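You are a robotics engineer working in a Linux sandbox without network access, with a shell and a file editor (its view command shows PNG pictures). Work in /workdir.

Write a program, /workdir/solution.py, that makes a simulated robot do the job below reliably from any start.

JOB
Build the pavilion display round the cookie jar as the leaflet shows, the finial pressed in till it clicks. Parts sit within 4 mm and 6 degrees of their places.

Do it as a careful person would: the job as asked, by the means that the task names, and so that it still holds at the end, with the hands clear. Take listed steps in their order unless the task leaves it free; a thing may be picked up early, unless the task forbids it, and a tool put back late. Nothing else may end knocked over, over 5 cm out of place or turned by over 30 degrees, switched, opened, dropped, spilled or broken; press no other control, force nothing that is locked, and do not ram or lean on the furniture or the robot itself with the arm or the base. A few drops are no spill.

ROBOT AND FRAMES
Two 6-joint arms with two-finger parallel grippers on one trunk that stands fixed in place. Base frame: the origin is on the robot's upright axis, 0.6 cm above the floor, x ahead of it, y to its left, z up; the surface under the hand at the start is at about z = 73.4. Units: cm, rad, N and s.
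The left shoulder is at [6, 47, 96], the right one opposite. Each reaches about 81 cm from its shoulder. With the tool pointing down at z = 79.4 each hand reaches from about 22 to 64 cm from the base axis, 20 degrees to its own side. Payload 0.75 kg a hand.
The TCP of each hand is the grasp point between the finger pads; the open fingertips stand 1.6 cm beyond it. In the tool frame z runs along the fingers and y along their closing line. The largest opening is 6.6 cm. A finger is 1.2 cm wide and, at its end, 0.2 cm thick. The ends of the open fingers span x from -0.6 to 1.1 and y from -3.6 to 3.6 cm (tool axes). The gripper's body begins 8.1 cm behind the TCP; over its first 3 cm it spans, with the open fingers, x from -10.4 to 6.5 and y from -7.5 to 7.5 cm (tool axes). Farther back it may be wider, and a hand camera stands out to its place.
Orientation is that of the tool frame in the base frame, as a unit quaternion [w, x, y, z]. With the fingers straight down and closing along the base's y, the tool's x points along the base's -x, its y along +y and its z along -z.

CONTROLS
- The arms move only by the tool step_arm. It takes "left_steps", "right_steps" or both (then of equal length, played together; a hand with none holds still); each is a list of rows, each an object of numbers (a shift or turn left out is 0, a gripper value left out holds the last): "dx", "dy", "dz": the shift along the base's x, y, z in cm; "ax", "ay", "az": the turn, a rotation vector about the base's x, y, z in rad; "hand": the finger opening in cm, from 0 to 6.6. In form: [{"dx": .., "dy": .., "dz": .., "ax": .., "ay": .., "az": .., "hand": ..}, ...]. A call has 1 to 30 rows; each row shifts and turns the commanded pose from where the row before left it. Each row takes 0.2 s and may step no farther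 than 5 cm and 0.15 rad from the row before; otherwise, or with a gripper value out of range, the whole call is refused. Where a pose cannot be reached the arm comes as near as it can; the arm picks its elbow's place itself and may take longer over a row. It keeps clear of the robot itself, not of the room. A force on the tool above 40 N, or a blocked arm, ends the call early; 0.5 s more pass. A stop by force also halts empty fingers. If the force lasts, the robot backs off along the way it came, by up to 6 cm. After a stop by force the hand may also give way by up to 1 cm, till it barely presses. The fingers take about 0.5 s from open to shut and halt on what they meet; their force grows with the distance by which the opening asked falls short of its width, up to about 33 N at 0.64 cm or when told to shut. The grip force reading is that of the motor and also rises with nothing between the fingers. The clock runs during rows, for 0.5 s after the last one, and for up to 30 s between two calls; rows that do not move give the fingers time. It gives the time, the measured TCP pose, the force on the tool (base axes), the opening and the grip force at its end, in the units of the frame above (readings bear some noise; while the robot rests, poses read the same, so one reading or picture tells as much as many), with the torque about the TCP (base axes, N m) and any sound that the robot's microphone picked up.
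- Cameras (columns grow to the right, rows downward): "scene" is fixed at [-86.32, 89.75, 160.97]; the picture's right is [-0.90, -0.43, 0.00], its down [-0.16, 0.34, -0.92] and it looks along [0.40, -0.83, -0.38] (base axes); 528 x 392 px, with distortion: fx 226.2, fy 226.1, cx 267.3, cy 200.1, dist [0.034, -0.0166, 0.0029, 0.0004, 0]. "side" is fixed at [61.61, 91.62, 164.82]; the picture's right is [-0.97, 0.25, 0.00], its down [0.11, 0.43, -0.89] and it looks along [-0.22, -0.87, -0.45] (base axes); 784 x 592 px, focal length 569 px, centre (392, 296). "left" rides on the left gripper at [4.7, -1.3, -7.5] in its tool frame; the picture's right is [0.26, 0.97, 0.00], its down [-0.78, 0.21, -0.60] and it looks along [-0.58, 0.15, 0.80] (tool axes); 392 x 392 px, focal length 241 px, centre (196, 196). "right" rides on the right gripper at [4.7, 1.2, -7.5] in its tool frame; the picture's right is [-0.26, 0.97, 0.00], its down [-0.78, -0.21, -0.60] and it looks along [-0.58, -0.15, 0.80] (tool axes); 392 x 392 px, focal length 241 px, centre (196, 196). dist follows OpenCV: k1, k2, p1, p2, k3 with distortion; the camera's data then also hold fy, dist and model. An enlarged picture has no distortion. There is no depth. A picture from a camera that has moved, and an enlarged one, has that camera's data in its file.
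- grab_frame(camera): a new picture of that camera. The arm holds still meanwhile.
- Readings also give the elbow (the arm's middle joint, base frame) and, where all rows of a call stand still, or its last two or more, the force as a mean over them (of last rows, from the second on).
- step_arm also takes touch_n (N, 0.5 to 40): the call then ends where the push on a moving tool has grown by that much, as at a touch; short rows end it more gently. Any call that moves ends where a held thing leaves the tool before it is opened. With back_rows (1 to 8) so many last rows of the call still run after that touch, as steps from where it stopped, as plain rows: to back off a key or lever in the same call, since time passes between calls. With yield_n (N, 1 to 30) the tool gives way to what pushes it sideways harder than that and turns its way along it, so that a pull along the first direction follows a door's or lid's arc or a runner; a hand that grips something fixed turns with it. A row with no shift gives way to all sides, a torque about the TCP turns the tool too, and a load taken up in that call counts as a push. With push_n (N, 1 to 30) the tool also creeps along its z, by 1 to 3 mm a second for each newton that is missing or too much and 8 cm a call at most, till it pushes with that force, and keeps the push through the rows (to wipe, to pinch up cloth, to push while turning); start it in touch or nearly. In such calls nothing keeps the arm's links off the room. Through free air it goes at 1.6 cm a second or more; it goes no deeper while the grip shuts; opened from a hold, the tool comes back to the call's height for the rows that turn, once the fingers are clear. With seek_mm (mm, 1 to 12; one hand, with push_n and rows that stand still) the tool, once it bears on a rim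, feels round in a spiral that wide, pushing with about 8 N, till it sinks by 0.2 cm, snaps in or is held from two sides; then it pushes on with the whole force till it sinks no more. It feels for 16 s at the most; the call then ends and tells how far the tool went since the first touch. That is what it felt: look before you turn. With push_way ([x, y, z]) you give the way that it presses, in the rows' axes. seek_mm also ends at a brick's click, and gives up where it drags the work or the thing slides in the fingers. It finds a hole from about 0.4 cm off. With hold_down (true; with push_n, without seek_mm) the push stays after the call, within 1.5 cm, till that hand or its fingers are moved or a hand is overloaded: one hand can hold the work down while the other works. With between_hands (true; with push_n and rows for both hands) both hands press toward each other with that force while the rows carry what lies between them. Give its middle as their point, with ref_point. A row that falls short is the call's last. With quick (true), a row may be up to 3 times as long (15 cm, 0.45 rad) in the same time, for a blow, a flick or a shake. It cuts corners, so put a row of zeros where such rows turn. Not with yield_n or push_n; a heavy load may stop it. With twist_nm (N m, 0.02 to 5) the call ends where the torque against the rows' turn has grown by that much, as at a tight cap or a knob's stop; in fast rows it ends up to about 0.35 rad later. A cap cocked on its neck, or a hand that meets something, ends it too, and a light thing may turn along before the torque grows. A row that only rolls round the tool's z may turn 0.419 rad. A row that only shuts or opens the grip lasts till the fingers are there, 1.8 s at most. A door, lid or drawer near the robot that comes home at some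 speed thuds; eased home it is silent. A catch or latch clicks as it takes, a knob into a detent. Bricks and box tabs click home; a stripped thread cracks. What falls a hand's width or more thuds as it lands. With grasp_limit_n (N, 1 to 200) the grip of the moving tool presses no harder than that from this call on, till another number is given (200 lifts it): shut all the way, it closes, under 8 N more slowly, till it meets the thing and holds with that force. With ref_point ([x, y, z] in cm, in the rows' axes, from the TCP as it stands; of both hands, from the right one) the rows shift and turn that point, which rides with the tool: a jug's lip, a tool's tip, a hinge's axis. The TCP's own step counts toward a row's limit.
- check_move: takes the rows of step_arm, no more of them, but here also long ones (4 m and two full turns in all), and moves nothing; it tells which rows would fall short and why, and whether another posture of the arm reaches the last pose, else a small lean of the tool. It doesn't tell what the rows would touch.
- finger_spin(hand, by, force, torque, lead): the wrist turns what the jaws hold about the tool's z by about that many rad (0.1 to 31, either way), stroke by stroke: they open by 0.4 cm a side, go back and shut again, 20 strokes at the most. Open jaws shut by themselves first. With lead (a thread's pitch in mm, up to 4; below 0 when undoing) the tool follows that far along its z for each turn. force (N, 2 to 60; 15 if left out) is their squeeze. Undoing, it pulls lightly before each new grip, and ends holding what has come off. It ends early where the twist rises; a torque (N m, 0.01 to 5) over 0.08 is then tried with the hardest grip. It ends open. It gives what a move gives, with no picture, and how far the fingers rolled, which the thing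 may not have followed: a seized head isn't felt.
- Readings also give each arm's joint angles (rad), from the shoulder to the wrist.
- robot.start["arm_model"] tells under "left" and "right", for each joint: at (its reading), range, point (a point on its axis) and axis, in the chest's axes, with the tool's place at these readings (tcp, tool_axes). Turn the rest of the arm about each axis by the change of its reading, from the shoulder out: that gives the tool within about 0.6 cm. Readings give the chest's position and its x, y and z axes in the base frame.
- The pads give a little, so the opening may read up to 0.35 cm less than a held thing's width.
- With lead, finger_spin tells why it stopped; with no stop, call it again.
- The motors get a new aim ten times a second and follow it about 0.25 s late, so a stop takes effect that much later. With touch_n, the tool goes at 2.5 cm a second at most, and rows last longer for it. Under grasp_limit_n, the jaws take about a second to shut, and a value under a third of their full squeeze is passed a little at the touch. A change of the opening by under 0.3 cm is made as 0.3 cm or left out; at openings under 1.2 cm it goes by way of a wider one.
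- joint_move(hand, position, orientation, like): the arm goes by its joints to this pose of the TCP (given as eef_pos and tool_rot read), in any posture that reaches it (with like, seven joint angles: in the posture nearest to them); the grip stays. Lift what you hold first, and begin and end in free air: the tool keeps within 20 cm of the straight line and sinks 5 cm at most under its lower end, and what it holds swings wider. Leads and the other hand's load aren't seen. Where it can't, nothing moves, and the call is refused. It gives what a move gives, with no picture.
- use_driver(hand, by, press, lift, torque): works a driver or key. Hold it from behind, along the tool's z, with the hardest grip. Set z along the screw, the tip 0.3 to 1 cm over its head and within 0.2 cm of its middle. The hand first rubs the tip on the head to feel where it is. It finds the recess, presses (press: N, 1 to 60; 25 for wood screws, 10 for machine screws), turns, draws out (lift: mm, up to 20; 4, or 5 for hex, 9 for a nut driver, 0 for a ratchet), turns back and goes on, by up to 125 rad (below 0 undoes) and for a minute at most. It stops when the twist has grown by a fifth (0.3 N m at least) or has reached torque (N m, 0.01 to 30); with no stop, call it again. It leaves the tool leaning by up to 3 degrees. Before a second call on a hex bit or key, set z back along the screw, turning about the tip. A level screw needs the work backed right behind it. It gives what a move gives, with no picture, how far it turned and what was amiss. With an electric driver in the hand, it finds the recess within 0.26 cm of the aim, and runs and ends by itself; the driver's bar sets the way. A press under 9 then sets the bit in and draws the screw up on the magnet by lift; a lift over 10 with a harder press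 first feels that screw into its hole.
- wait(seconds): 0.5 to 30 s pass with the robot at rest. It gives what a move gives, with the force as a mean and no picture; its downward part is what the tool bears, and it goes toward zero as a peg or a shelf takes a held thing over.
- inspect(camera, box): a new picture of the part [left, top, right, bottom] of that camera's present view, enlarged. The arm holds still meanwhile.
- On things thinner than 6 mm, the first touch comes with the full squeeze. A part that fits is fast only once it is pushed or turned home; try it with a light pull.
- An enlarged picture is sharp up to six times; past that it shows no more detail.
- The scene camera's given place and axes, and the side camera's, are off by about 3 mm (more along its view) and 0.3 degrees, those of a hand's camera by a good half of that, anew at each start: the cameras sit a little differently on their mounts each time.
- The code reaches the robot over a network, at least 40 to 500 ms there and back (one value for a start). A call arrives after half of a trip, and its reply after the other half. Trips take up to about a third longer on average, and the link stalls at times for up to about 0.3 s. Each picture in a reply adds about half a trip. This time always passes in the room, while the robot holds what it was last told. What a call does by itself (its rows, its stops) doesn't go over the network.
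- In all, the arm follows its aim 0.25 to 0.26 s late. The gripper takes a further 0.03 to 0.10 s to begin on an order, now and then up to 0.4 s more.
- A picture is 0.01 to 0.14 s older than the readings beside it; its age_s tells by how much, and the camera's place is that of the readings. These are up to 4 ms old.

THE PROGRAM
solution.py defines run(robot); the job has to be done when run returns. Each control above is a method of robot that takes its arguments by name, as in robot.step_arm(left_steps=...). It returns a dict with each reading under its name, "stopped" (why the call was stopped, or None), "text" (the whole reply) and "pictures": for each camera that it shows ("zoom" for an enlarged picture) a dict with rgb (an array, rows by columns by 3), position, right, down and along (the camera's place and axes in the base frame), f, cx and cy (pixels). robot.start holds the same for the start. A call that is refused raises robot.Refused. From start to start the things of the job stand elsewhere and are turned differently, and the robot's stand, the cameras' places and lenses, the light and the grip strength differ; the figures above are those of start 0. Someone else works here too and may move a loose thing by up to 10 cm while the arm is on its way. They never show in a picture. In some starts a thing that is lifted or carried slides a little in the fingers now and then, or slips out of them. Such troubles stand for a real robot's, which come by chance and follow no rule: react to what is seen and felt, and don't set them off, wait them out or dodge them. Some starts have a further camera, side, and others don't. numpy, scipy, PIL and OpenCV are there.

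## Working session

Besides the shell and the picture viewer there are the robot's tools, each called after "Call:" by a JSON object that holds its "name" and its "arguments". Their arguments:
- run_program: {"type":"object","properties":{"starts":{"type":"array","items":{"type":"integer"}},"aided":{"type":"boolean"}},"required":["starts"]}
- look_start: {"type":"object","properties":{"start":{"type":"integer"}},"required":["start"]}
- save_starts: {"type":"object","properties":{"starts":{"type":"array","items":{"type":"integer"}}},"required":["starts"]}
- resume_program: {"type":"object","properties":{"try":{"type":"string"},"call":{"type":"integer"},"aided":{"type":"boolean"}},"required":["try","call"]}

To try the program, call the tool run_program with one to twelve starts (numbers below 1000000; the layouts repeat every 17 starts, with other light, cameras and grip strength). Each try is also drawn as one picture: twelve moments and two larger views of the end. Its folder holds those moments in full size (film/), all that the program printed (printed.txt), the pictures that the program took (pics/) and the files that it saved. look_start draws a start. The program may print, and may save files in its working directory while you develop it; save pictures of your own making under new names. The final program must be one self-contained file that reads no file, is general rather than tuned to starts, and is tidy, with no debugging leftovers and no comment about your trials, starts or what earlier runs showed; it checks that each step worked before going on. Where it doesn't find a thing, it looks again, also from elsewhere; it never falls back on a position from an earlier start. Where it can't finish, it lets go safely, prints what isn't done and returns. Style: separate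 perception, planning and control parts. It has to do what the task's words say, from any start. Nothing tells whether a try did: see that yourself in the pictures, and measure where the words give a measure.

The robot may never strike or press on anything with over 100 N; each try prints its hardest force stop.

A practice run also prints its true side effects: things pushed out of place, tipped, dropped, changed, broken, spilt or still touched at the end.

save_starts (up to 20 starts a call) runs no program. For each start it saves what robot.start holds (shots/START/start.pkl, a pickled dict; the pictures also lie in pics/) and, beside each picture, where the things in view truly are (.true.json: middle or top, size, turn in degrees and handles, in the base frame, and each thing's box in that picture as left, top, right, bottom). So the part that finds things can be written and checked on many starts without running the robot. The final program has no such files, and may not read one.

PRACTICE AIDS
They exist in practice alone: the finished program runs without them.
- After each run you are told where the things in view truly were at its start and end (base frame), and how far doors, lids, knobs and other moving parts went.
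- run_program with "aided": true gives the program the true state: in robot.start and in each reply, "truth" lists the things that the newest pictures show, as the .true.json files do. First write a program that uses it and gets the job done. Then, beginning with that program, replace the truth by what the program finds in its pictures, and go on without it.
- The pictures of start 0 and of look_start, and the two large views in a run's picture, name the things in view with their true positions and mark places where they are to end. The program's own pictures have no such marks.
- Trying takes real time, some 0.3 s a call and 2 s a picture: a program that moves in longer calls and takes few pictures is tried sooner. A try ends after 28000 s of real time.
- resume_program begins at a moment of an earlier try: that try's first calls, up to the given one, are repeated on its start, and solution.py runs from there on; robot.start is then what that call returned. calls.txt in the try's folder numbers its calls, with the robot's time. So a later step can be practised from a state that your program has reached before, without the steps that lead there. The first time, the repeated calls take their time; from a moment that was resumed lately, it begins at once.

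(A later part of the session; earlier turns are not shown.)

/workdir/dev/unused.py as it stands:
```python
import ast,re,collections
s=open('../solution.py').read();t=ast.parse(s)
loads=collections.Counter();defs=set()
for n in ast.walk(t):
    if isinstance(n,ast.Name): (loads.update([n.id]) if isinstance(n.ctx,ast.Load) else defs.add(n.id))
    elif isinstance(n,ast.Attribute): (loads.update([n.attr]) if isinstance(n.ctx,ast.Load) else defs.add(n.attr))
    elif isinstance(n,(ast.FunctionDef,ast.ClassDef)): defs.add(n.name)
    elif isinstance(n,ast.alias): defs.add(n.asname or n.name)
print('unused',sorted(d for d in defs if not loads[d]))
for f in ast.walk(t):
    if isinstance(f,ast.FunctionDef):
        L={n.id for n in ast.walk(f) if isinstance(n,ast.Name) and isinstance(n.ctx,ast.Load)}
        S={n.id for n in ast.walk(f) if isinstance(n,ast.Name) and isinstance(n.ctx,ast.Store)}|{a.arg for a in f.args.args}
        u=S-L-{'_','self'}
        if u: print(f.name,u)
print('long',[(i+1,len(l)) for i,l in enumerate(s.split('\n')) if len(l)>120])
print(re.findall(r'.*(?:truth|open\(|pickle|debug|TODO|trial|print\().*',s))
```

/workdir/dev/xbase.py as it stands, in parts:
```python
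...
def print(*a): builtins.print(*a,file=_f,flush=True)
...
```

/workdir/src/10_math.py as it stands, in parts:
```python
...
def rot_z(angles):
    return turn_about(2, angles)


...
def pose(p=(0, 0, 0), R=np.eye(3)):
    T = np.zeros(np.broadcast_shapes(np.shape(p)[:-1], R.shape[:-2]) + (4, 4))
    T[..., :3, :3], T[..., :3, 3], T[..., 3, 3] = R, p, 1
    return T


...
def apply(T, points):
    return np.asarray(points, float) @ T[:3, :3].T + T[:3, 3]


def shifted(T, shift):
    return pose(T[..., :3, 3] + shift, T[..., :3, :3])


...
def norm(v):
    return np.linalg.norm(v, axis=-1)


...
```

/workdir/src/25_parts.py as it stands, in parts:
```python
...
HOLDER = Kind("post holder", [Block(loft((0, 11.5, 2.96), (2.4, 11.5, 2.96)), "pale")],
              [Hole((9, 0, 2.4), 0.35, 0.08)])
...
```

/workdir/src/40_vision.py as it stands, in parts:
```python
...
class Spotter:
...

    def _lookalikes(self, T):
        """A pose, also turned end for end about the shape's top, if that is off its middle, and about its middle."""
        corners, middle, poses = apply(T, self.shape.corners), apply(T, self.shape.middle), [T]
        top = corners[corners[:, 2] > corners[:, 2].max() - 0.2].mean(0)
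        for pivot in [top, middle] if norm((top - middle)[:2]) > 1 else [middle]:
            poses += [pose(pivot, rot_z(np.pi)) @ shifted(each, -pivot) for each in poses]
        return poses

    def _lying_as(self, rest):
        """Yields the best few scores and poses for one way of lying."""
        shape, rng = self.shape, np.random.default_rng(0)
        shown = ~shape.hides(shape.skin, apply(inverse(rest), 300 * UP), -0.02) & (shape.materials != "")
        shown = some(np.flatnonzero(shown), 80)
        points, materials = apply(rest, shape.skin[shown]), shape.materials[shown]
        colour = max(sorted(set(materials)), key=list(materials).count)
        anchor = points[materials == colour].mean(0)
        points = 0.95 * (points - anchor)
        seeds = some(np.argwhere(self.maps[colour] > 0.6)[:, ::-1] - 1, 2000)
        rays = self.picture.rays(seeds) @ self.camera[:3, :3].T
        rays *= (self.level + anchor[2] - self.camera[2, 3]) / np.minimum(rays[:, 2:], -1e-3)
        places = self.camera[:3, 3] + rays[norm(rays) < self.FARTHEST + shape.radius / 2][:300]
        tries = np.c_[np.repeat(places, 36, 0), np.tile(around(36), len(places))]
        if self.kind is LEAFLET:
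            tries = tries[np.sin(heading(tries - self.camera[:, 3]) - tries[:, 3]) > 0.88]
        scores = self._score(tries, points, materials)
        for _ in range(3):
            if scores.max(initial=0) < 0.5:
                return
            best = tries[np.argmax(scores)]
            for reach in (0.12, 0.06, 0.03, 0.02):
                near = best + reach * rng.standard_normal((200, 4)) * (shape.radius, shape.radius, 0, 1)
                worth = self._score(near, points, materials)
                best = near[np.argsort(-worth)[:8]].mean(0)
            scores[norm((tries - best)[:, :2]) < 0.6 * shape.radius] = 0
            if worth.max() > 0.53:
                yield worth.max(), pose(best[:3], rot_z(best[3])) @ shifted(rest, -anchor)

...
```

```bash
cd /workdir; cat src/25_parts.py; cat dev/sv2.py dev/sv3.py; ls runs | tail -30
```

```text
# =============================================================================
# Models: the kit and the robot
# =============================================================================

# A place to hold a part by: a point, the closing lines through it, the width there, how far the
# fingertips go past the point, and the greatest lean of the tool from the upright. A rough grip may
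# turn the part in the fingers, so it serves only to lay the part down elsewhere.
Grip = namedtuple("Grip", "point lines width depth lean rough", defaults=[False])

HALF_TURNS = pose(R=rot_z(around(2)))
ALL_ROUND = pose(R=rot_z(around(24)))
PIN_PLACES = grid((-7, 7), (-5, 5), [0])


class Kind(Shape):
    """A kind of thing on the table, and how it is handled.

    rests: the ways it can lie on the table. turns: the turns that leave it as it was.
    mates: its points that enter the seat. lead: how far it goes in.
    play: how far off the mates may be as it starts in.
    """

    def __init__(self, name, solids, holes=(), rests=(np.eye(4),), turns=(np.eye(4),),
                 grips=(), mates=((0, 0, 0),), lead=0.0, play=0.0, spacing=0.6):
        super().__init__(solids, holes, spacing)
        self.name, self.grips, self.lead, self.play = name, grips, lead, play
        self.rests, self.turns, self.mates = np.array(rests), np.array(turns), np.array(mates, float)
        self.round = turns is ALL_ROUND

    def nearest_copy(self, T, like):
        """Of the poses that look the same as T, the one that is turned least from like."""
        if self.round:
            return pose(T[:3, 3], swing(like[:3, 2], T[:3, 2]) @ like[:3, :3])
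        return max(T @ self.turns, key=lambda copy: np.trace(like[:3, :3].T @ copy[:3, :3]))

    def resting(self, T, level):
        """The pose that a part comes to rest in when it is let go on the table at about T."""
        copy, rest = max(itertools.product(T @ self.turns, self.rests),
                         key=lambda pair: pair[0][2, :3] @ pair[1][2, :3])
        M = copy[:3, :3] @ rest[:3, :3].T
        rest = pose(level * UP, rot_z(np.arctan2(M[1, 0] - M[0, 1], M[0, 0] + M[1, 1]))) @ rest
        return shifted(rest, (apply(T, self.middle) - apply(rest, self.middle)) * (1, 1, 0))


def beam(name, colour, half_span, lead):
    return Kind(name, [Block(loft((-0.78, half_span + 1.48, 0.78), (0.78, half_span + 1.48, 0.78)), colour)],
                [Hole((x, 0, 0.78 * side), 0.4, 0.09, side) for x, side in grid((-half_span, half_span), (-1, 1))],
                rests=pose(0.8 * UP, rot_x([0, np.pi / 2])),
                turns=np.concatenate([HALF_TURNS, HALF_TURNS @ pose(R=rot_x(np.pi))]),
                grips=[Grip((x, 0, 0), (Y, -Y, UP, -UP), 1.6, 1.2, 1.0) for x in (0, 3 - half_span, half_span - 3)],
                mates=grid((-half_span, half_span), [0], [0]), lead=lead, play=0.12)


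def lying(height, slope=0.0):
    return pose(height * UP, rot_y(np.pi / 2 + slope))


PLINTH = Kind("plinth",
              [Block(loft((0.24, 9.98, 7.975), (2.8, 9.98, 7.975)), "wood"),
               Solid(loft((0, 3.1, 10.4), (1.1, 3.1, 10.4), (1.9, 3.1, 9.2)))],
              [Hole(p + 2.8 * UP, 0.61, 0.08) for p in PIN_PLACES], turns=HALF_TURNS)
HOLDER = Kind("post holder", [Block(loft((0, 11.5, 2.96), (2.4, 11.5, 2.96)), "pale")],
              [Hole((9, 0, 2.4), 0.35, 0.08)])
LEAFLET = Kind("leaflet",
               [Block(np.vstack([grid((-21, 21), (-9.6, -9.3), [0.1]), grid((-21, 21), (5.8, 6.1), [26.4])]), "paper"),
                Solid(np.vstack([grid((-21, 21), (-9.2, 9.7), [0]), grid((-21, 21), [6], [26])]))],
               spacing=1.2)
JAR = Kind("cookie jar",
           [Turned([(0, 2.6), (4.62, 2.6)]), Turned([(4.62, 2.75), (5.57, 2.75), (5.7, 2.67)], "teal")],
           rests=(np.eye(4), lying(2.6, -0.03)), turns=ALL_ROUND,
           grips=[Grip((0, 0, 5.1), (Y, -Y), 5.5, 1.5, 0.9)], lead=0.8, play=0.1)
POST = Kind("post",
            [Turned([(-1.6, 0.4), (-1.4, 0.54), (0, 0.54)], "wood"),
             Turned([(0, 1.27), (0.39, 1.27), (1.38, 0.97)], "dark"),
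             Turned([(1.38, 0.81), (10, 0.81)], "wood"),
             Turned([(10, 0.345), (13.6, 0.345), (13.9, 0.18)], "pale")],
            rests=[lying(1.32, 0.052)], turns=ALL_ROUND,
            grips=[Grip((0, 0, 8.3), (Y, -Y), 1.6, 1.3, 1.3)], mates=[(0, 0, -1.6)], lead=1.6, play=0.1)
LONG_BEAM = beam("long beam", "red", 7, 3.9)
SHORT_BEAM = beam("short beam", "teal", 5, 2.3)
BEAMS = (LONG_BEAM, SHORT_BEAM)
WIDE_ROOF = Kind("wide roof",
                 [Block(loft((0, 10, 8), (0.97, 10, 8)), "wood"),
                  Hip(loft((0.97, 10.6, 8.6), (3.55, 5, 3.97))),
                  Block(loft((3.53, 2.58, 1.79), (5.14, 2.58, 1.79), (5.35, 2.36, 1.57)), "pale"),
                  *ribs((1.06, 10.6, 8.6), (3.46, 5, 3.97), 0.15)],
                 [Hole(p, 0.42, 0.1, -1) for p in PIN_PLACES], turns=HALF_TURNS,
                 grips=[Grip((0, 0, 4.65), (Y, -Y), 3.6, 0.7, 0.8), Grip((0, 0, 4.65), (X, -X), 5.2, 0.7, 0.8)],
                 mates=PIN_PLACES, lead=0.7, play=0.13)
STEEP_ROOF = Kind("steep roof",
                  [Block(loft((0, 4.09, 3.09), (2.12, 4.09, 3.09)), "wood"),
                   Hip(loft((2.12, 5.1, 4.125), (7.5, 2.53, 0.77))),
                   Block(loft((7.5, 2.72, 0.725), (9.1, 2.72, 0.725)), "ridge"),
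                   *ribs((2.26, 5.1, 4.125), (7.47, 2.53, 0.77), 0.155)],
                  [Hole((0, 0, 9.1), 0.305, 0.08)], turns=HALF_TURNS,
                  grips=[Grip((0, 0, 8.5), (Y, -Y), 1.5, 0.7, 0.8)],
                  mates=loft((0, 2.6, 1.8)), lead=1.8, play=0.12)
FINIAL = Kind("finial",
              [Turned([(-1, 0.18), (-0.85, 0.275), (0, 0.275)], "gold"),
               Turned([(0, 0.69), (0.3, 0.69), (0.5, 0.48)], "gold"),
               Turned([(0.5, 0.48), (0.9, 0.79), (1.9, 0.79), (2.6, 0.28)], "gold"),
               Turned([(2.6, 0.28), (3.4, 0.07)], "gold")],
              rests=[lying(0.8)], turns=ALL_ROUND,
              grips=[Grip((0, 0, 1.4), (Y, -Y), 1.6, 0.6, 1.1),
                     Grip((0, 0, 1.4), rot_x(grid((-0.45, 0.45), around(2)).sum(1)) @ Y, 1.8, 0.6, 0.9, rough=True),
                     *(Grip((0, y, 1.2), (UP, -UP), 4.4, 0.6, 0.9, rough=True) for y in (-0.2, 0.2))],
              mates=[(0, 0, -1)], lead=1.0, play=0.07, spacing=0.3)
# Fingers that straddle the finial's spike, a little above its shoulder.
STRADDLE = Grip((0, 0, 3.7), (Y, -Y), 0.8, 1.1, 1.5)

KIT = (PLINTH, LEAFLET, WIDE_ROOF, STEEP_ROOF, HOLDER, POST, POST, POST, POST,
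       LONG_BEAM, LONG_BEAM, SHORT_BEAM, SHORT_BEAM, JAR, FINIAL)
# Kinds whose outline does not tell which way round they lie.
TOLD_BY_HOLES = (HOLDER, *BEAMS)
HOLDER_SEATS = pose(grid((-9, -4.5, 0, 4.5), [0], [2.4]))
# The leaflet's steps in their order: a kind of part, and its seats in the plinth's frame.
STEPS = {JAR: pose([(0, 0, 2.0)]),
         POST: pose(PIN_PLACES + 2.8 * UP),
         LONG_BEAM: pose(grid([0], (-5, 5), [13.6])),
         SHORT_BEAM: pose(grid((-7, 7), [0], [15.2]), rot_z(np.pi / 2)),
         WIDE_ROOF: pose([(0, 0, 16.0)]),
         STEEP_ROOF: pose([(0, 0, 19.6)]),
         FINIAL: pose([(0, 0, 28.7)])}

# The kind of part whose pin, tenon or hole takes each kind.
BEARERS = {LONG_BEAM: POST, SHORT_BEAM: POST, WIDE_ROOF: POST, STEEP_ROOF: WIDE_ROOF, FINIAL: STEEP_ROOF}

WIDEST = 6.6
FINGERTIP = np.array([0.3, 0, 1.6])
# The outward normals of a finger's end and of its two narrow sides.
FINGER_EDGES = np.array([(0, 0, 1), (-5.2, 0, 1.8), (5.2, 0, 1.1)])


def finger(side, opening=0.0):
    """The solids of one finger, in the tool's frame."""
    blade = np.vstack([grid((-0.17, 0.8), (0, 0.22), [1.6]), grid((-1.97, 1.9), (0.48, 2.32), [-3.6])])
    root = np.vstack([grid((-2.07, 2.0), (0.38, 2.42), [-3.5]), grid((-2.1, 2.9), (0.3, 2.8), (-4.6, -8))])
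    blade, root = ((corners + opening / 2 * Y) * (1, side, 1) for corners in (blade, root))
    return [Block(blade, "dark"), Solid(root)]


FINGERS = {side: Shape(finger(side), spacing=1.5) for side in (-1, 1)}
LENS = Shape([Solid(grid((3, 6.8), (-3, 3), (-11, -6.8)))], spacing=1.5)
GRIPPER = Shape([Solid(grid((-4, 4), (-7.8, 7.8), (-12, -7.9))),
                 Solid(grid((-10.8, 0), (-3, 3), (-15, -7.9))),
                 Solid(grid((-3.8, 3.8), (-3.5, 3.5), (-23, -12)))], spacing=1.5)
LINK = Shape([Solid(grid((-3.2, 3.2), (-4, 4), (-3, 32)))], spacing=2)
# The front of the deck that the arms stand on, from midway between the shoulders.
DECK = Shape([Solid(grid((6, 13), (-66, 66), (-18, -12.2)))], spacing=1.5)


from rp import *
def errs(world,truth):
    o=[];E=[]
    for p in world.parts:
        if p.kind is POST: continue
        if not p.known: o.append(p.kind.name+' LOST');continue
        c=[true_pose(t) for t in truth if kind_of(t) is p.kind]
        if not c: continue
        T=min(c,key=lambda T:norm(T[:3,3]-p.world[:3,3]));T=p.kind.nearest_copy(T,p.world);E.append((p,twist_to(T,p.world)))
    m=np.median([e[:2] for p,e in E],0)
    for p,e in E:
        if p.kind is not LEAFLET and (norm(e[:2]-m)>.9 or norm(e[3:])>.12): o.append(f"{p.kind.name} BAD {norm(e[:2]-m):.1f}/{np.degrees(norm(e[3:])):.0f}")
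    return '; '.join(o)
F=[];_l=World.learn
def learn(s,f,c,fit): F.append(fit);_l(s,f,c,fit)
World.learn=learn
_t=Vision.track
def tr(s,p,pic):
    r=_t(s,p,pic)
    if r is False: L.append(f'!{p.kind.name[:6]}')
    return r
Vision.track=tr
_s=Vision.spot
def sp(s,p,pic):
    r=_s(s,p,pic)
    if r and p.kind in TOLD_BY_HOLES: L.append(f'{i}{p.kind.name[:2].upper()}{F[-1].support*100:.0f}h{F[-1].holes:.0f}')
    return r
Vision.spot=sp
Z=[];A=[];_b=Vision._best_fit;_i=Fit.__init__
def ini(s,*a): _i(s,*a);A.append(s)
Fit.__init__=ini
def bf(s,p,G,pic,o):
    A.clear();r=_b(s,p,G,pic,o)
    if os.environ.get('K','#') in p.kind.name and r.support>.72:
        print(' ',i,round(pic.f),[f'{x.support:.2f}/{x.sought}/h{x.holes:.0f}/s{x.strength:.2f}'+'*'*(x is r) for x in A]);Z.append(draw(pic,[r],1))
    return r
Vision._best_fit=bf
for name in sys.argv[1:]:
    R=Run(name);end=int([l for l in open(R.dir+'/out.txt') if 'SURVEYED' in l][0].split(']')[0][1:]);ns=[n for n in sorted(R.files) if n<=end]
    world=new_world(R.start);L=[];t=time.time();groups=[]
    for n in ns:
        d=dict(R.snaps[n]['cam'],rgb=cv2.imread(R.files[n])[...,::-1],n=n,h=R.snaps[n]['hand'],q=[h.readings for h in R.world(n).hands])
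        if groups and np.allclose(groups[-1][0]['q'],d['q']): groups[-1].append(d)
        else: groups.append([d])
    class Rb:
        start=R.start
        def grab_frame(s,camera): return {'pictures':{camera:g[0]}}
        def inspect(s,camera,box):
            e=g[0];k=392/(box[2]-box[0]);o=dict(f=e['f']*k,cx=(e['cx']-box[0])*k,cy=(e['cy']-box[1])*k,rgb=np.zeros((392,392,3),np.uint8))
            for z in sorted(g,key=lambda z:z['f']):
                s=o['f']/z['f'];cv2.warpAffine(np.ascontiguousarray(z['rgb']),np.array([[s,0,o['cx']-.5-s*(z['cx']-.5)],[0,s,o['cy']-.5-s*(z['cy']-.5)]]),(392,392),o['rgb'],cv2.INTER_CUBIC,cv2.BORDER_TRANSPARENT)
            return {'pictures':{'zoom':o}}
    v=Vision(Rb(),world)
    for i,g in enumerate(groups):
        for h,q in zip(world.hands,g[0]['q']): world.move(h,q)
        v.review(v.shoot(world.hands[g[0]['h']=='right']))
    W=R.world(max(R.files));lf=world.of_kind(LEAFLET)[0];LF=W.of_kind(LEAFLET)[0]
    e=twist_to(LF.world,lf.world) if lf.known and LF.known else np.full(6,np.nan)
    if world.holder.known and W.holder.known and norm(world.holder.middle-W.holder.middle)<2: e[:3]-=world.holder.middle-W.holder.middle
    print(name,f'{world.level-W.level:.2f} {len(world.riders(None))} {norm(e[:2]):.2f} {np.degrees(e[5]):.1f} {np.degrees(max(np.abs(a.offsets-b.offsets).max() for a,b in zip(world.hands,W.hands))):.2f} {time.time()-t:.0f}',*[l for l in L if l[0]=='!'],flush=True)
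from rp import *
def errs(world,truth):
    o=[];E=[]
    for p in world.parts:
        if p.kind is POST: continue
        if not p.known: o.append(p.kind.name+' LOST');continue
        c=[true_pose(t) for t in truth if kind_of(t) is p.kind]
        if not c: continue
        T=min(c,key=lambda T:norm(T[:3,3]-p.world[:3,3]));T=p.kind.nearest_copy(T,p.world);E.append((p,twist_to(T,p.world)))
    m=np.median([e[:2] for p,e in E],0)
    for p,e in E:
        if p.kind is not LEAFLET and (norm(e[:2]-m)>.9 or norm(e[3:])>.12): o.append(f"{p.kind.name} BAD {norm(e[:2]-m):.1f}/{np.degrees(norm(e[3:])):.0f}")
    return '; '.join(o)
F=[];_l=World.learn
def learn(s,f,c,fit): F.append(fit);_l(s,f,c,fit)
World.learn=learn
_t=Vision.track
def tr(s,p,pic):
    r=_t(s,p,pic)
    if r is False: L.append(f'!{p.kind.name[:6]}')
    return r
Vision.track=tr
_s=Vision.spot
def sp(s,p,pic):
    r=_s(s,p,pic)
    if r and p.kind in TOLD_BY_HOLES: L.append(f'{i}{p.kind.name[:2].upper()}{F[-1].support*100:.0f}h{F[-1].holes:.0f}')
    return r
Vision.spot=sp
Z=[];A=[];_b=Vision._best_fit;_i=Fit.__init__
def ini(s,*a): _i(s,*a);A.append(s)
Fit.__init__=ini
def bf(s,p,G,pic,o):
    A.clear();r=_b(s,p,G,pic,o)
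    if os.environ.get('K','#') in p.kind.name and r.support>.3:
        print(' ',i,round(pic.f),[f'{x.support:.2f}/{x.sought}/h{x.holes:.0f}/s{x.strength:.2f}'+'*'*(x is r) for x in A]);Z.append(draw(pic,[r],1))
    return r
Vision._best_fit=bf
for name in sys.argv[1:]:
    R=Run(name);end=int([l for l in open(R.dir+'/out.txt') if 'SURVEYED' in l][0].split(']')[0][1:]);ns=[n for n in sorted(R.files) if n<=end]
    world=new_world(R.start);L=[];t=time.time();groups=[]
    for n in ns:
        d=dict(R.snaps[n]['cam'],rgb=cv2.imread(R.files[n])[...,::-1],n=n,h=R.snaps[n]['hand'],q=[h.readings for h in R.world(n).hands])
        if groups and np.allclose(groups[-1][0]['q'],d['q']): groups[-1].append(d)
        else: groups.append([d])
    class Rb:
        start=R.start
        def grab_frame(s,camera): return {'pictures':{camera:g[0]}}
        def inspect(s,camera,box):
            e=g[0];k=392/(box[2]-box[0]);o=dict(f=e['f']*k,cx=(e['cx']-box[0])*k,cy=(e['cy']-box[1])*k,rgb=np.zeros((392,392,3),np.uint8))
            for z in sorted(g,key=lambda z:z['f']):
                s=o['f']/z['f'];cv2.warpAffine(np.ascontiguousarray(z['rgb']),np.array([[s,0,o['cx']-.5-s*(z['cx']-.5)],[0,s,o['cy']-.5-s*(z['cy']-.5)]]),(392,392),o['rgb'],cv2.INTER_CUBIC,cv2.BORDER_TRANSPARENT)
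            return {'pictures':{'zoom':o}}
    v=Vision(Rb(),world)
    for i,g in enumerate(groups):
        for h,q in zip(world.hands,g[0]['q']): world.move(h,q)
        v.review(v.shoot(world.hands[g[0]['h']=='right']))
    print(name,*L,'=>',errs(world,R.start['truth']+sum([R.snaps[n]['truth'] for n in ns],[])),flush=True)
if Z: tile(Z[:6],3,'/tmp/m.png')
022_start1027
022_start1028
022_start1029
022_start1030
022_start1032
022_start1036
023_start1025
023_start2001
023_start2002
023_start2003
023_start2004
023_start2005
023_start2007
023_start2008
023_start2009
023_start2010
023_start2012
023_start2013
024_start183849
024_start296657
024_start357419
024_start358249
024_start466680
024_start469122
024_start517846
024_start562509
024_start649510
024_start692378
024_start724258
024_start895640
```

```bash
cd /workdir; cat src/70_job.py src/35_world.py; diff -r /tmp/src_old src
```

```text
# =============================================================================
# The job
# =============================================================================


class Builder:
    """Works through the leaflet, one seat at a time."""

    MOVES_PER_STEP, SETBACKS_PER_STEP = 16, 7

    def __init__(self, robot):
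        self.world = new_world(robot.start)
        self.handler = Handler(robot, self.world)
        self.vain_searches, self.setbacks = Counter(), 0

    def build(self):
        self.persist(self.take_stock)
        self.persist(self.site_plinth)
        for kind, seats in STEPS.items():
            if kind is POST:
                with suppress(Setback):
                    self.persist(self.stage_parts)
            for remaining in reversed(range(len(seats))):
                self.persist(self.fill, kind, remaining)
        self.persist(self.click_finial)

    def persist(self, step, *arguments):
        """Repeats a step till it says that it is done."""
        self.setbacks = 0
        for _ in range(self.MOVES_PER_STEP):
            try:
                if step(*arguments):
                    return
            except Setback:
                self.handler.recover()
                self.setbacks += 1
                self.world.doubt(0.07 * self.setbacks)
                if self.setbacks == self.SETBACKS_PER_STEP:
                    raise
        raise Setback("a step made no headway")

    def find_lost(self, needed):
        """Searches for each lost thing once, and up to three times if its kind is needed."""
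        for part in self.world.parts:
            if part.parent is None and self.vain_searches[part] < (3 if part.kind in needed else 1):
                self.handler.search(part)
                self.vain_searches[part] += 1
            if part.known:
                del self.vain_searches[part]
        if not self.world.plinth.known:
            raise Setback("the plinth cannot be found")

    def take_stock(self):
        self.handler.wake()
        pictures = self.handler.survey()
        self.find_lost([PLINTH])
        self.world.brink = brink(self.world, pictures)
        return True

    def site_plinth(self):
        """Makes one move toward having the plinth within reach; tells whether no more is to be done."""
        self.find_lost([PLINTH])
        shift, in_the_way = better_site(self.world)
        if in_the_way:
            action = clearing_move(self.world, in_the_way[0], shift)
        else:
            action = plinth_stroke(self.world, shift) if shift.any() else None
        if action:
            self.perform(action)
        return action is None

    def stage_parts(self):
        """Makes one move toward having all parts where they stay within reach; tells whether no more is to be done."""
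        self.find_lost([PLINTH])
        action = staging_action(self.world, self.setbacks)
        if action:
            self.perform(action)
        return action is None

    def fill(self, kind, remaining):
        """Makes one move toward seating a kind of part; tells whether only so many of its seats remain empty."""
        if self.undone().count(kind.name) > remaining:
            self.find_lost([PLINTH, kind, HOLDER] if kind is POST else [PLINTH, kind])
            action = next_action(self.world, kind, self.setbacks)
            if action is None:
                raise Setback(f"no {kind.name} can be {'brought to its seat' if loose(self.world, kind) else 'found'}")
            self.perform(action)
        return self.undone().count(kind.name) <= remaining

    def click_finial(self):
        """Makes one move toward having the finial pressed home; tells whether it has clicked."""
        if self.undone():
            self.fill(FINIAL, 0)
        elif not self.handler.clicked:
            move = pressing_move(self.world, self.world.of_kind(FINIAL)[0], self.setbacks)
            if move is None:
                raise Setback("no hand can bear on the finial")
            self.handler.press_home(move)
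        return self.handler.clicked

    def perform(self, action):
        (self.handler.carry if isinstance(action, Move) else self.handler.draw)(action)

    def stand_back(self):
        for hand in self.world.hands:
            try:
                self.handler.park(hand)
            except Setback:
                self.handler.recover()

    def undone(self):
        return [kind.name for kind, seats in STEPS.items() for seat in seats if not filled(self.world, seat)]


def run(robot):
    builder = Builder(robot)
    try:
        builder.build()
        print("The pavilion is built, and the finial has clicked in.")
    except Setback as setback:
        print(f"Stopped, because {setback}. Not done: {', '.join([*builder.undone(), 'the click'])}.")
    builder.stand_back()
# =============================================================================
# Perception: one Kalman filter over the arms' errors and the places of all things
# =============================================================================


class Frame:
    """An estimated pose, which may ride on another frame."""

    def __init__(self, local=np.eye(4), parent=None):
        self.local, self.parent = local, parent

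    @property
    def world(self):
        return self.local if self.parent is None else self.parent.world @ self.local

    def chain(self):
        return [self] + (self.parent.chain() if self.parent else [])

    def twists(self, point):
        """The twist about a point that each of the frame's six states makes, one to a column."""
        axes = self.parent.world[:3, :3] if self.parent else np.eye(3)
        twists = block_diag(axes, axes)
        twists[:3, 3:] = np.cross(axes.T, point - self.world[:3, 3]).T
        return twists

    def nudge(self, change):
        self.local = twisted(self.local, change)


class Hand(Frame):
    """The end of an arm. Its states are the offsets of the joints from their readings.

    The tool frame takes up the small error that changes with posture and load.
    """

    def __init__(self, name, shoulder, mount):
        super().__init__()
        self.name, self.shoulder = name, shoulder
        self.readings, self.offsets, self.opening = np.zeros(6), np.zeros(6), WIDEST
        self.tool = Frame(parent=self)
        self.camera = Frame(mount, self.tool)

    @property
    def joints(self):
        return self.readings + self.offsets

    def twists(self, point):
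        return joint_twists(self.shoulder, self.joints, point)

    def nudge(self, change):
        self.offsets = self.offsets + change
        self.local = forward(self.shoulder, self.joints)

    def posture(self, tool):
        return backward(self.shoulder, tool @ inverse(self.tool.local))

    def bodies(self):
        """The arm's pieces as (shape, pose), its camera first."""
        return arm_bodies(self.shoulder, self.joints, self.opening)[:4] + finger_bodies(self.tool.world, self.opening)


class Part(Frame):
    """A thing on the table, in a seat of another thing, or in a hand.

    With no parent it is lost; its hint is then where it was last seen or glimpsed, if anywhere.
    """

    def __init__(self, kind):
        super().__init__()
        self.kind, self.seat, self.hint = kind, None, None

    @property
    def known(self):
        return not isinstance(self.chain()[-1], Part)

    @property
    def middle(self):
        return apply(self.world, self.kind.middle)

    @property
    def skin(self):
        return apply(self.world, self.kind.skin)


class World:
    """What is believed about the hands and the things, with the covariance of all of it."""

    JOINT_OFFSETS = spread(0.015, 0.04)
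    POSTURE_ERROR = spread(0.12, 0.0035)
    READING_ERROR = spread(0.02, 0.0006)
    MOUNT_ERROR = spread(0.2, 0.004)
    LEVEL_ERROR = spread((0, 0, 1.5), 0)
    SHAPE_ERROR = spread(0.015, 0.0015)
    # The leaflet's printed lines may pass for its edges, so a fit of it counts for little.
    LEAFLET_ERROR = spread(2.5, 0.04)
    ON_TABLE = spread(0.015, 0.0015)
    IN_SEAT = spread((0.05, 0.05, 0.02), (0.004, 0.004, 0.01))

    def __init__(self, hands, table_height):
        self.hands, self.table = hands, Frame(pose(table_height * UP))
        self.parts, self.brink = [Part(kind) for kind in KIT], None
        priors = {self.table: self.LEVEL_ERROR, **{part: self.IN_SEAT for part in self.parts}}
        for hand in hands:
            priors.update({hand: self.JOINT_OFFSETS, hand.tool: self.POSTURE_ERROR, hand.camera: self.MOUNT_ERROR})
        self.rows = {frame: slice(6 * k, 6 * k + 6) for k, frame in enumerate(priors)}
        self.cov = block_diag(*priors.values())
        self.plinth, self.holder = self.of_kind(PLINTH)[0], self.of_kind(HOLDER)[0]
        for post, seat in zip(self.of_kind(POST), HOLDER_SEATS):
            post.parent, post.local, post.seat = self.holder, seat, seat

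    @property
    def level(self):
        return self.table.local[2, 3]

    def of_kind(self, kind):
        return [part for part in self.parts if part.kind is kind]

    def riders(self, frame):
        return [part for part in self.parts if part.parent is frame]

    def held_by(self, hand):
        return next(iter(self.riders(hand.tool)), None)

    def other(self, hand):
        return self.hands[hand is self.hands[0]]

    def empty_seats(self, kind):
        """The seats, each (base, pose in it), that are free for a kind of part."""
        seats = [(self.plinth, seat) for seat in STEPS.get(kind, ())]
        seats += [(self.holder, seat) for seat in HOLDER_SEATS if kind is POST]
        return [(base, seat) for base, seat in seats if base.known and not any(
            part.kind is kind and norm((seat - part.local)[:3, 3]) < 1 for part in self.riders(base))]

    def shape_of(self, part):
        """The shape of a part with all that rides on it."""
        riders = [(rider.kind, rider.local) for rider in self.riders(part)]
        return Group([(part.kind, pose())] + riders) if riders else part.kind

    def things(self, skip=()):
        """All that is known to stand round the arms, as (shape, pose)."""
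        deck = DECK, pose(np.mean([hand.shoulder for hand in self.hands], 0))
        return [(part.kind, part.world) for part in self.parts if part.known and part not in skip] + [deck]

    def move(self, hand, readings):
        """Takes in new joint readings; the posture's error is partly a new one."""
        kept, rows = np.exp(-norm(readings - hand.readings) / 1.2), self.rows[hand.tool]
        hand.readings = readings
        hand.nudge(np.zeros(6))
        hand.tool.local = twisted(pose(), kept * twist_to(pose(), hand.tool.local))
        self.cov[rows] *= kept
        self.cov[:, rows] *= kept
        self.cov[rows, rows] += (1 - kept ** 2) * self.POSTURE_ERROR

    def loosen(self, frame, cov):
        self.cov[self.rows[frame], self.rows[frame]] += cov

    def doubt(self, share):
        """Gives the table's level and the joints' offsets back a share of their first uncertainty."""
        self.loosen(self.table, share ** 2 * self.LEVEL_ERROR)
        for hand in self.hands:
            self.loosen(hand, share ** 2 * self.JOINT_OFFSETS)

    def put(self, part, parent, T, cov):
        """Starts a part's estimate afresh, riding on a parent."""
        part.parent, part.local, part.seat = parent, inverse(parent.world) @ T, None
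        self.cov[self.rows[part]] = self.cov[:, self.rows[part]] = 0
        self.loosen(part, cov)

    def put_on_table(self, part, T, shift, turn):
        self.put(part, self.table, T, self.ON_TABLE + spread((shift, shift, 0), (0, 0, turn)))

    def lose(self, part):
        part.hint, part.local, part.parent = part.middle, part.world, None

    def jacobian(self, frame, base, point, axes=np.eye(3)):
        """The twist of a frame against a base, about a point and in these axes, for each state."""
        J = np.zeros((6, len(self.cov)))
        for sign, end in ((1, frame), (-1, base)):
            for link in end.chain():
                J[:, self.rows[link]] += sign * link.twists(point)
        return block_diag(axes.T, axes.T) @ J

    def seen_from(self, frame, camera):
        """A frame's pose in a camera's frame, with its Jacobian and its covariance."""
        J = self.jacobian(frame, camera, frame.world[:3, 3], camera.world[:3, :3])
        return inverse(camera.world) @ frame.world, J, J @ self.cov @ J.T

    def learn(self, frame, camera, fit):
        """Takes in a fit of a frame's shape in a camera's picture. Its size there tells its distance only roughly."""
        depth = np.r_[0.05 * fit.pose[:3, 3] / fit.shape.radius, 0, 0, 0]
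        error = self.LEAFLET_ERROR if fit.shape is LEAFLET else self.SHAPE_ERROR + np.outer(depth, depth)
        temper = inverse(np.eye(6) + fit.information @ error)
        information, pull = temper @ fit.information, temper @ fit.pull
        change = np.zeros(len(self.cov))
        for _ in range(4):
            T, J, cov = self.seen_from(frame, camera)
            gain = self.cov @ J.T @ inverse(np.eye(6) + information @ cov)
            step = gain @ (pull - information @ (twist_to(fit.pose, T) - J @ change)) - change
            change += step
            for link, rows in self.rows.items():
                link.nudge(step[rows])
            if norm(J @ step) < 0.2:
                break
        self.cov -= gain @ information @ (J @ self.cov)
        self.cov = (self.cov + self.cov.T) / 2


diff -r /tmp/src_old/35_world.py src/35_world.py
91a92
>     LEVEL_ERROR = spread((0, 0, 1.5), 0)
92a94,95
>     # The leaflet's printed lines may pass for its edges, so a fit of it counts for little.
>     LEAFLET_ERROR = spread(2.5, 0.04)
99c102
<         priors = {self.table: spread((0, 0, 1.5), 0), **{part: self.IN_SEAT for part in self.parts}}
---
>         priors = {self.table: self.LEVEL_ERROR, **{part: self.IN_SEAT for part in self.parts}}
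153a157,162
>     def doubt(self, share):
>         """Gives the table's level and the joints' offsets back a share of their first uncertainty."""
>         self.loosen(self.table, share ** 2 * self.LEVEL_ERROR)
>         for hand in self.hands:
>             self.loosen(hand, share ** 2 * self.JOINT_OFFSETS)
> 
182c191,192
<         temper = inverse(np.eye(6) + fit.information @ (self.SHAPE_ERROR + np.outer(depth, depth)))
---
>         error = self.LEAFLET_ERROR if fit.shape is LEAFLET else self.SHAPE_ERROR + np.outer(depth, depth)
>         temper = inverse(np.eye(6) + fit.information @ error)
diff -r /tmp/src_old/70_job.py src/70_job.py
36a37
>                 self.world.doubt(0.07 * self.setbacks)
```

```bash
cd /workdir/dev; nproc; rm -rf /tmp/src_b; cp -r ../src /tmp/src_b; cat lib.py | head -30; cat > /tmp/e.py <<'EOF'
import re
p='/tmp/src_b/40_vision.py'
s=open(p).read()
a='''            poses += [pose(pivot, rot_z(np.pi)) @ shifted(each, -pivot) for each in poses]
        return poses
'''
b='''            poses += [pose(pivot, rot_z(np.pi)) @ shifted(each, -pivot) for each in poses]
        if self.kind is HOLDER:
            poses += [each @ pose(step * X) for each in poses for step in (-4.5, 4.5)]
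        return poses
'''
assert a in s
open(p,'w').write(s.replace(a,b))
EOF
python /tmp/e.py; (time SRC=/tmp/src_b K=holder python sv3.py 022_start1014) 2>&1 | cut -c1-900
```

```text
2
import pickle,glob,sys,time,json,os
os.environ.setdefault('OMP_NUM_THREADS','1');os.environ.setdefault('OPENBLAS_NUM_THREADS','1')
for _f in sorted(glob.glob(os.environ.get('SRC','/workdir/src')+'/*.py')): exec(compile(open(_f).read(),_f,'exec'))
np.set_printoptions(precision=3,suppress=True,linewidth=200)
def camT(e):
    R=np.c_[e['right'],e['down'],e['along']];u,_,v=np.linalg.svd(R);return pose(e['position'],u@v)
def gain_of(es): return balance(np.concatenate([e['rgb'][::4,::4].reshape(-1,3) for e in es]))
def kind_of(t): return [k for k in KIT if t['name'].replace('pavilion ','')==k.name][0]
def true_pose(t):
    n=t['name'];c=np.array(t['centre']);R=rot_z(np.radians(t['yaw']));z=t['foot_top_z'][0]
    z=(z+c[2]-t['size'][2]/2+t['foot_top_z'][1]-t['size'][2])/3 if n!='finial' else z
    T=pose([c[0],c[1],z],R)
    if 'plinth' in n: T=T@pose([0,1.2,0])
    if n=='post': T=T@pose([0,0,1.6])
    if 'beam' in n: T=T@pose([0,0,.8])
    if n=='finial': T=pose(c,R@rot_y(-np.radians(t['tilt'])))@pose([0,0,-1.2])
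    return T
def draw(pic,fits,s=2):
    im=cv2.resize(pic.rgb.clip(0,255).astype(np.uint8)[...,::-1],None,fx=s,fy=s,interpolation=cv2.INTER_CUBIC)
    for f in fits:
        if f.sought>=f.FEWEST:
            for p,k in zip(f.scan.pixels,f.hits):
                cv2.circle(im,tuple(np.rint(((p+.5)*s-.5)*8).astype(int).tolist()),8,(0,255,0) if k>.5 else (255,0,255),-1,cv2.LINE_AA,3)
    return im
def tile(ims,c,out):
    h=max(i.shape[0] for i in ims);w=max(i.shape[1] for i in ims)
    ims=[cv2.copyMakeBorder(i,0,h-i.shape[0],0,w-i.shape[1],0) for i in ims]
    while len(ims)%c: ims.append(ims[0]*0)
    cv2.imwrite(out,np.vstack([np.hstack(ims[i:i+c]) for i in range(0,len(ims),c)]))
def q2R(q): return Rotation.from_quat([q[1],q[2],q[3],q[0]]).as_matrix()
  0 241 ['0.78/30/h0/s1.48', '0.92/45/h10/s1.95*', '0.52/33/h0/s0.86', '0.72/18/h0/s1.27', '0.65/47/h0/s1.24', '0.72/18/h0/s1.27', '0.52/33/h0/s0.86', '0.42/67/h-0/s0.74', '0.00/10/h0/s0.00', '0.92/45/h10/s1.95', '0.78/30/h0/s1.48', '0.00/8/h0/s0.00']
  0 549 ['0.85/76/h0/s1.83', '0.96/102/h5/s1.94*', '0.69/72/h-5/s1.43', '0.79/47/h0/s1.65', '0.68/119/h0/s1.34', '0.79/47/h0/s1.65', '0.69/72/h-5/s1.43', '0.51/151/h-5/s1.06', '0.65/41/h-3/s1.31', '0.96/102/h5/s1.94', '0.85/76/h0/s1.83', '0.80/23/h0/s1.57']
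  6 241 ['0.75/130/h0/s1.70', '0.69/154/h0/s1.52', '0.60/98/h0/s1.34', '0.71/74/h0/s1.60', '0.76/185/h0/s1.71', '0.71/74/h0/s1.60', '0.60/98/h0/s1.34', '0.80/211/h10/s1.73*', '0.47/52/h5/s1.02', '0.69/154/h0/s1.52', '0.75/130/h0/s1.70', '0.53/32/h0/s1.22']
  6 516 ['0.86/267/h0/s1.91', '0.82/305/h-4/s1.83', '0.75/200/h-4/s1.66', '0.77/162/h0/s1.73', '0.89/370/h0/s1.98', '0.77/162/h0/s1.73', '0.75/200/h-4/s1.66', '0.92/416/h6/s2.02*', '0.43/106/h-2/s0.93', '0.82/305/h-4/s1.83', '0.86/267/h0/s1.91', '0.57/76/h0/s1.22']
022_start1014 0LO100h10 0SH92h10 0SH100h5 6PO92h6 6LO100h5 => finial BAD 1.8/91

real	0m7.830s
user	0m7.483s
sys	0m0.445s
```

```bash
cd /workdir/dev; rm -rf /tmp/src_b; cp -r ../src /tmp/src_b; cat > /tmp/e.py <<'EOF'
p='/tmp/src_b/40_vision.py'
s=open(p).read()
i=s.index('    def _lookalikes');j=s.index('    def _lying_as')
b='''    def _lookalikes(self, T):
        """A pose, also turned end for end; where the shape's top is off its middle, also slid either way."""
        corners, middle = apply(T, self.shape.corners), apply(T, self.shape.middle)
        off = (corners[corners[:, 2] > corners[:, 2].max() - 0.2].mean(0) - middle) * (1, 1, 0)
        pivot, slides = (middle + off, (0, -2, 2)) if norm(off) > 1 else (middle, (0,))
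        turned = pose(pivot, rot_z(np.pi)) @ shifted(T, -pivot)
        return [shifted(each, slide * off) for slide in slides for each in (T, turned)]

'''
open(p,'w').write(s[:i]+b+s[j:])
EOF
python /tmp/e.py; R=$(ls ../runs | grep -E '^(022|023|024)_'); echo $R | wc -w; (time (echo $R | SRC=/tmp/src_b xargs -n 3 -P 2 python sv2.py)) 2>&1 | cut -c1-200
```

```text
36
022_start1014 0.09 0 0.33 0.0 0.26 7
022_start1024 0.07 0 0.16 -0.2 0.61 7
022_start1020 1.11 6 nan nan 2.44 7
022_start1025 0.05 0 0.16 -0.1 0.36 8
022_start1021 -0.03 0 0.33 0.1 0.29 7
022_start1026 0.16 0 0.22 -0.1 0.20 10
022_start1027 0.01 0 0.23 0.3 0.15 10
022_start1030 -0.03 0 0.26 -0.2 0.67 7 !post
022_start1032 0.21 0 0.22 -0.2 0.62 9
022_start1028 0.07 1 0.56 0.1 0.58 11
022_start1029 -0.05 0 0.20 -0.4 0.46 9
022_start1036 0.18 0 0.38 -0.0 0.29 10
023_start1025 0.01 1 0.24 -0.0 0.20 9
023_start2003 0.23 0 0.41 -0.4 0.63 7
023_start2004 0.10 0 0.19 0.1 0.72 7
023_start2001 0.10 0 0.21 -0.1 0.69 10
023_start2005 0.03 0 0.43 0.1 0.22 10
023_start2002 0.03 0 0.50 0.5 0.39 9
023_start2007 0.03 0 0.20 0.1 0.24 8
023_start2010 0.03 0 0.14 -0.1 0.67 8
023_start2008 0.07 0 0.31 0.1 0.37 8
023_start2012 0.10 0 0.14 -0.0 0.19 7
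023_start2009 0.15 0 0.26 0.2 0.33 7
023_start2013 -0.05 0 0.24 0.3 0.25 11
024_start183849 0.17 0 0.22 -0.1 0.26 9
024_start358249 0.18 0 0.40 -0.0 0.47 9 !leafle
024_start296657 0.02 0 0.13 0.0 0.47 12
024_start466680 0.01 0 0.01 0.4 0.38 8
024_start357419 0.15 0 0.19 -0.2 0.20 8
024_start469122 -0.12 0 0.04 0.2 0.30 10
024_start517846 0.10 0 0.30 -0.2 0.73 10
024_start692378 0.03 0 0.40 0.2 0.33 8
024_start724258 -0.06 0 0.08 0.2 0.19 9
024_start562509 0.27 1 0.52 0.0 0.32 10
024_start895640 0.16 0 0.26 -0.0 0.61 8
024_start649510 0.16 0 0.26 -0.2 0.28 10

real	2m43.500s
user	5m6.415s
sys	0m11.048s
```

```bash
cd /workdir/dev; R=$(ls ../runs | grep -E '^(022|023|024)_'); (echo $R | xargs -n 3 -P 2 python sv2.py) 2>&1 | awk '$3>0 || NF>7 || $2>0.2' | cut -c1-200; echo ---; for r in 022_start1028 023_start1025 024_start562509 022_start1030; do SRC=/tmp/src_b python sv3.py $r 2>&1 | tail -1 | cut -c1-300; done
```

```text
022_start1014 0.15 2 0.43 -0.0 0.17 10
022_start1020 1.11 6 nan nan 2.43 7
022_start1030 -0.03 0 0.25 0.1 0.68 7 !post
022_start1028 0.08 1 0.56 0.2 0.59 9
023_start1025 -0.00 1 0.31 -0.1 0.20 8
023_start2003 0.23 0 0.41 -0.4 0.62 7
024_start358249 0.18 0 0.40 -0.0 0.45 8 !leafle
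024_start562509 0.27 1 0.52 0.0 0.31 10
---
022_start1028 5LO100h10 6LO100h5 7SH99h10 8PO95h7 => short beam LOST
KeyError: 'truth'
KeyError: 'truth'
022_start1030 0LO100h5 0LO100h5 0SH100h5 5SH100h10 6PO86h6 !post => 
```

```bash
cd /workdir/dev; cp /tmp/src_b/40_vision.py ../src/40_vision.py; python build.py; python unused.py; wc ../solution.py; python -c "
import ast;ast.parse(open('/workdir/solution.py').read())
import secrets;print([secrets.randbelow(1000000) for _ in range(10)])"; head -40 ../solution.py; grep -n "open(\|pickle\|truth\|print(" ../solution.py
```

```text
2390 lines
unused ['_']
long []
['        print("The pavilion is built, and the finial has clicked in.")', '        print(f"Stopped, because {setback}. Not done: {\', \'.join([*builder.undone(), \'the click\'])}.")']
  2390  13172 113829 ../solution.py
[986144, 620214, 974689, 132109, 345950, 911852, 140980, 1384, 408768, 996500]
"""Builds the pavilion display round the cookie jar. Units: cm, rad, N and s.

Perception fits models of the kit to the pictures of the hands' cameras, and learns the arms' own errors with them.
Planning picks the hand, the grasp, the route and the viewpoint for each part.
Control moves the arms; one hand sets a part in while the other's camera watches.
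"""
import itertools
from collections import Counter, namedtuple
from contextlib import suppress

import cv2
import numpy as np
from scipy.linalg import block_diag
from scipy.optimize import linear_sum_assignment
from scipy.spatial import ConvexHull, cKDTree
from scipy.spatial.transform import Rotation

# =============================================================================
# Geometry: poses are 4 x 4 matrices, twists are (shift, rotation vector)
# =============================================================================

X, Y, UP = np.eye(3)


def turn_about(axis, angles):
    """Rotation matrices about the coordinate axis with this index."""
    i, j = (axis + 1) % 3, (axis + 2) % 3
    R = np.zeros(np.shape(angles) + (3, 3))
    R[..., axis, axis] = 1
    R[..., i, i] = R[..., j, j] = np.cos(angles)
    R[..., j, i] = np.sin(angles)
    R[..., i, j] = -R[..., j, i]
    return R


def rot_x(angles):
    return turn_about(0, angles)


def rot_y(angles):
2387:        print("The pavilion is built, and the finial has clicked in.")
2389:        print(f"Stopped, because {setback}. Not done: {', '.join([*builder.undone(), 'the click'])}.")
```

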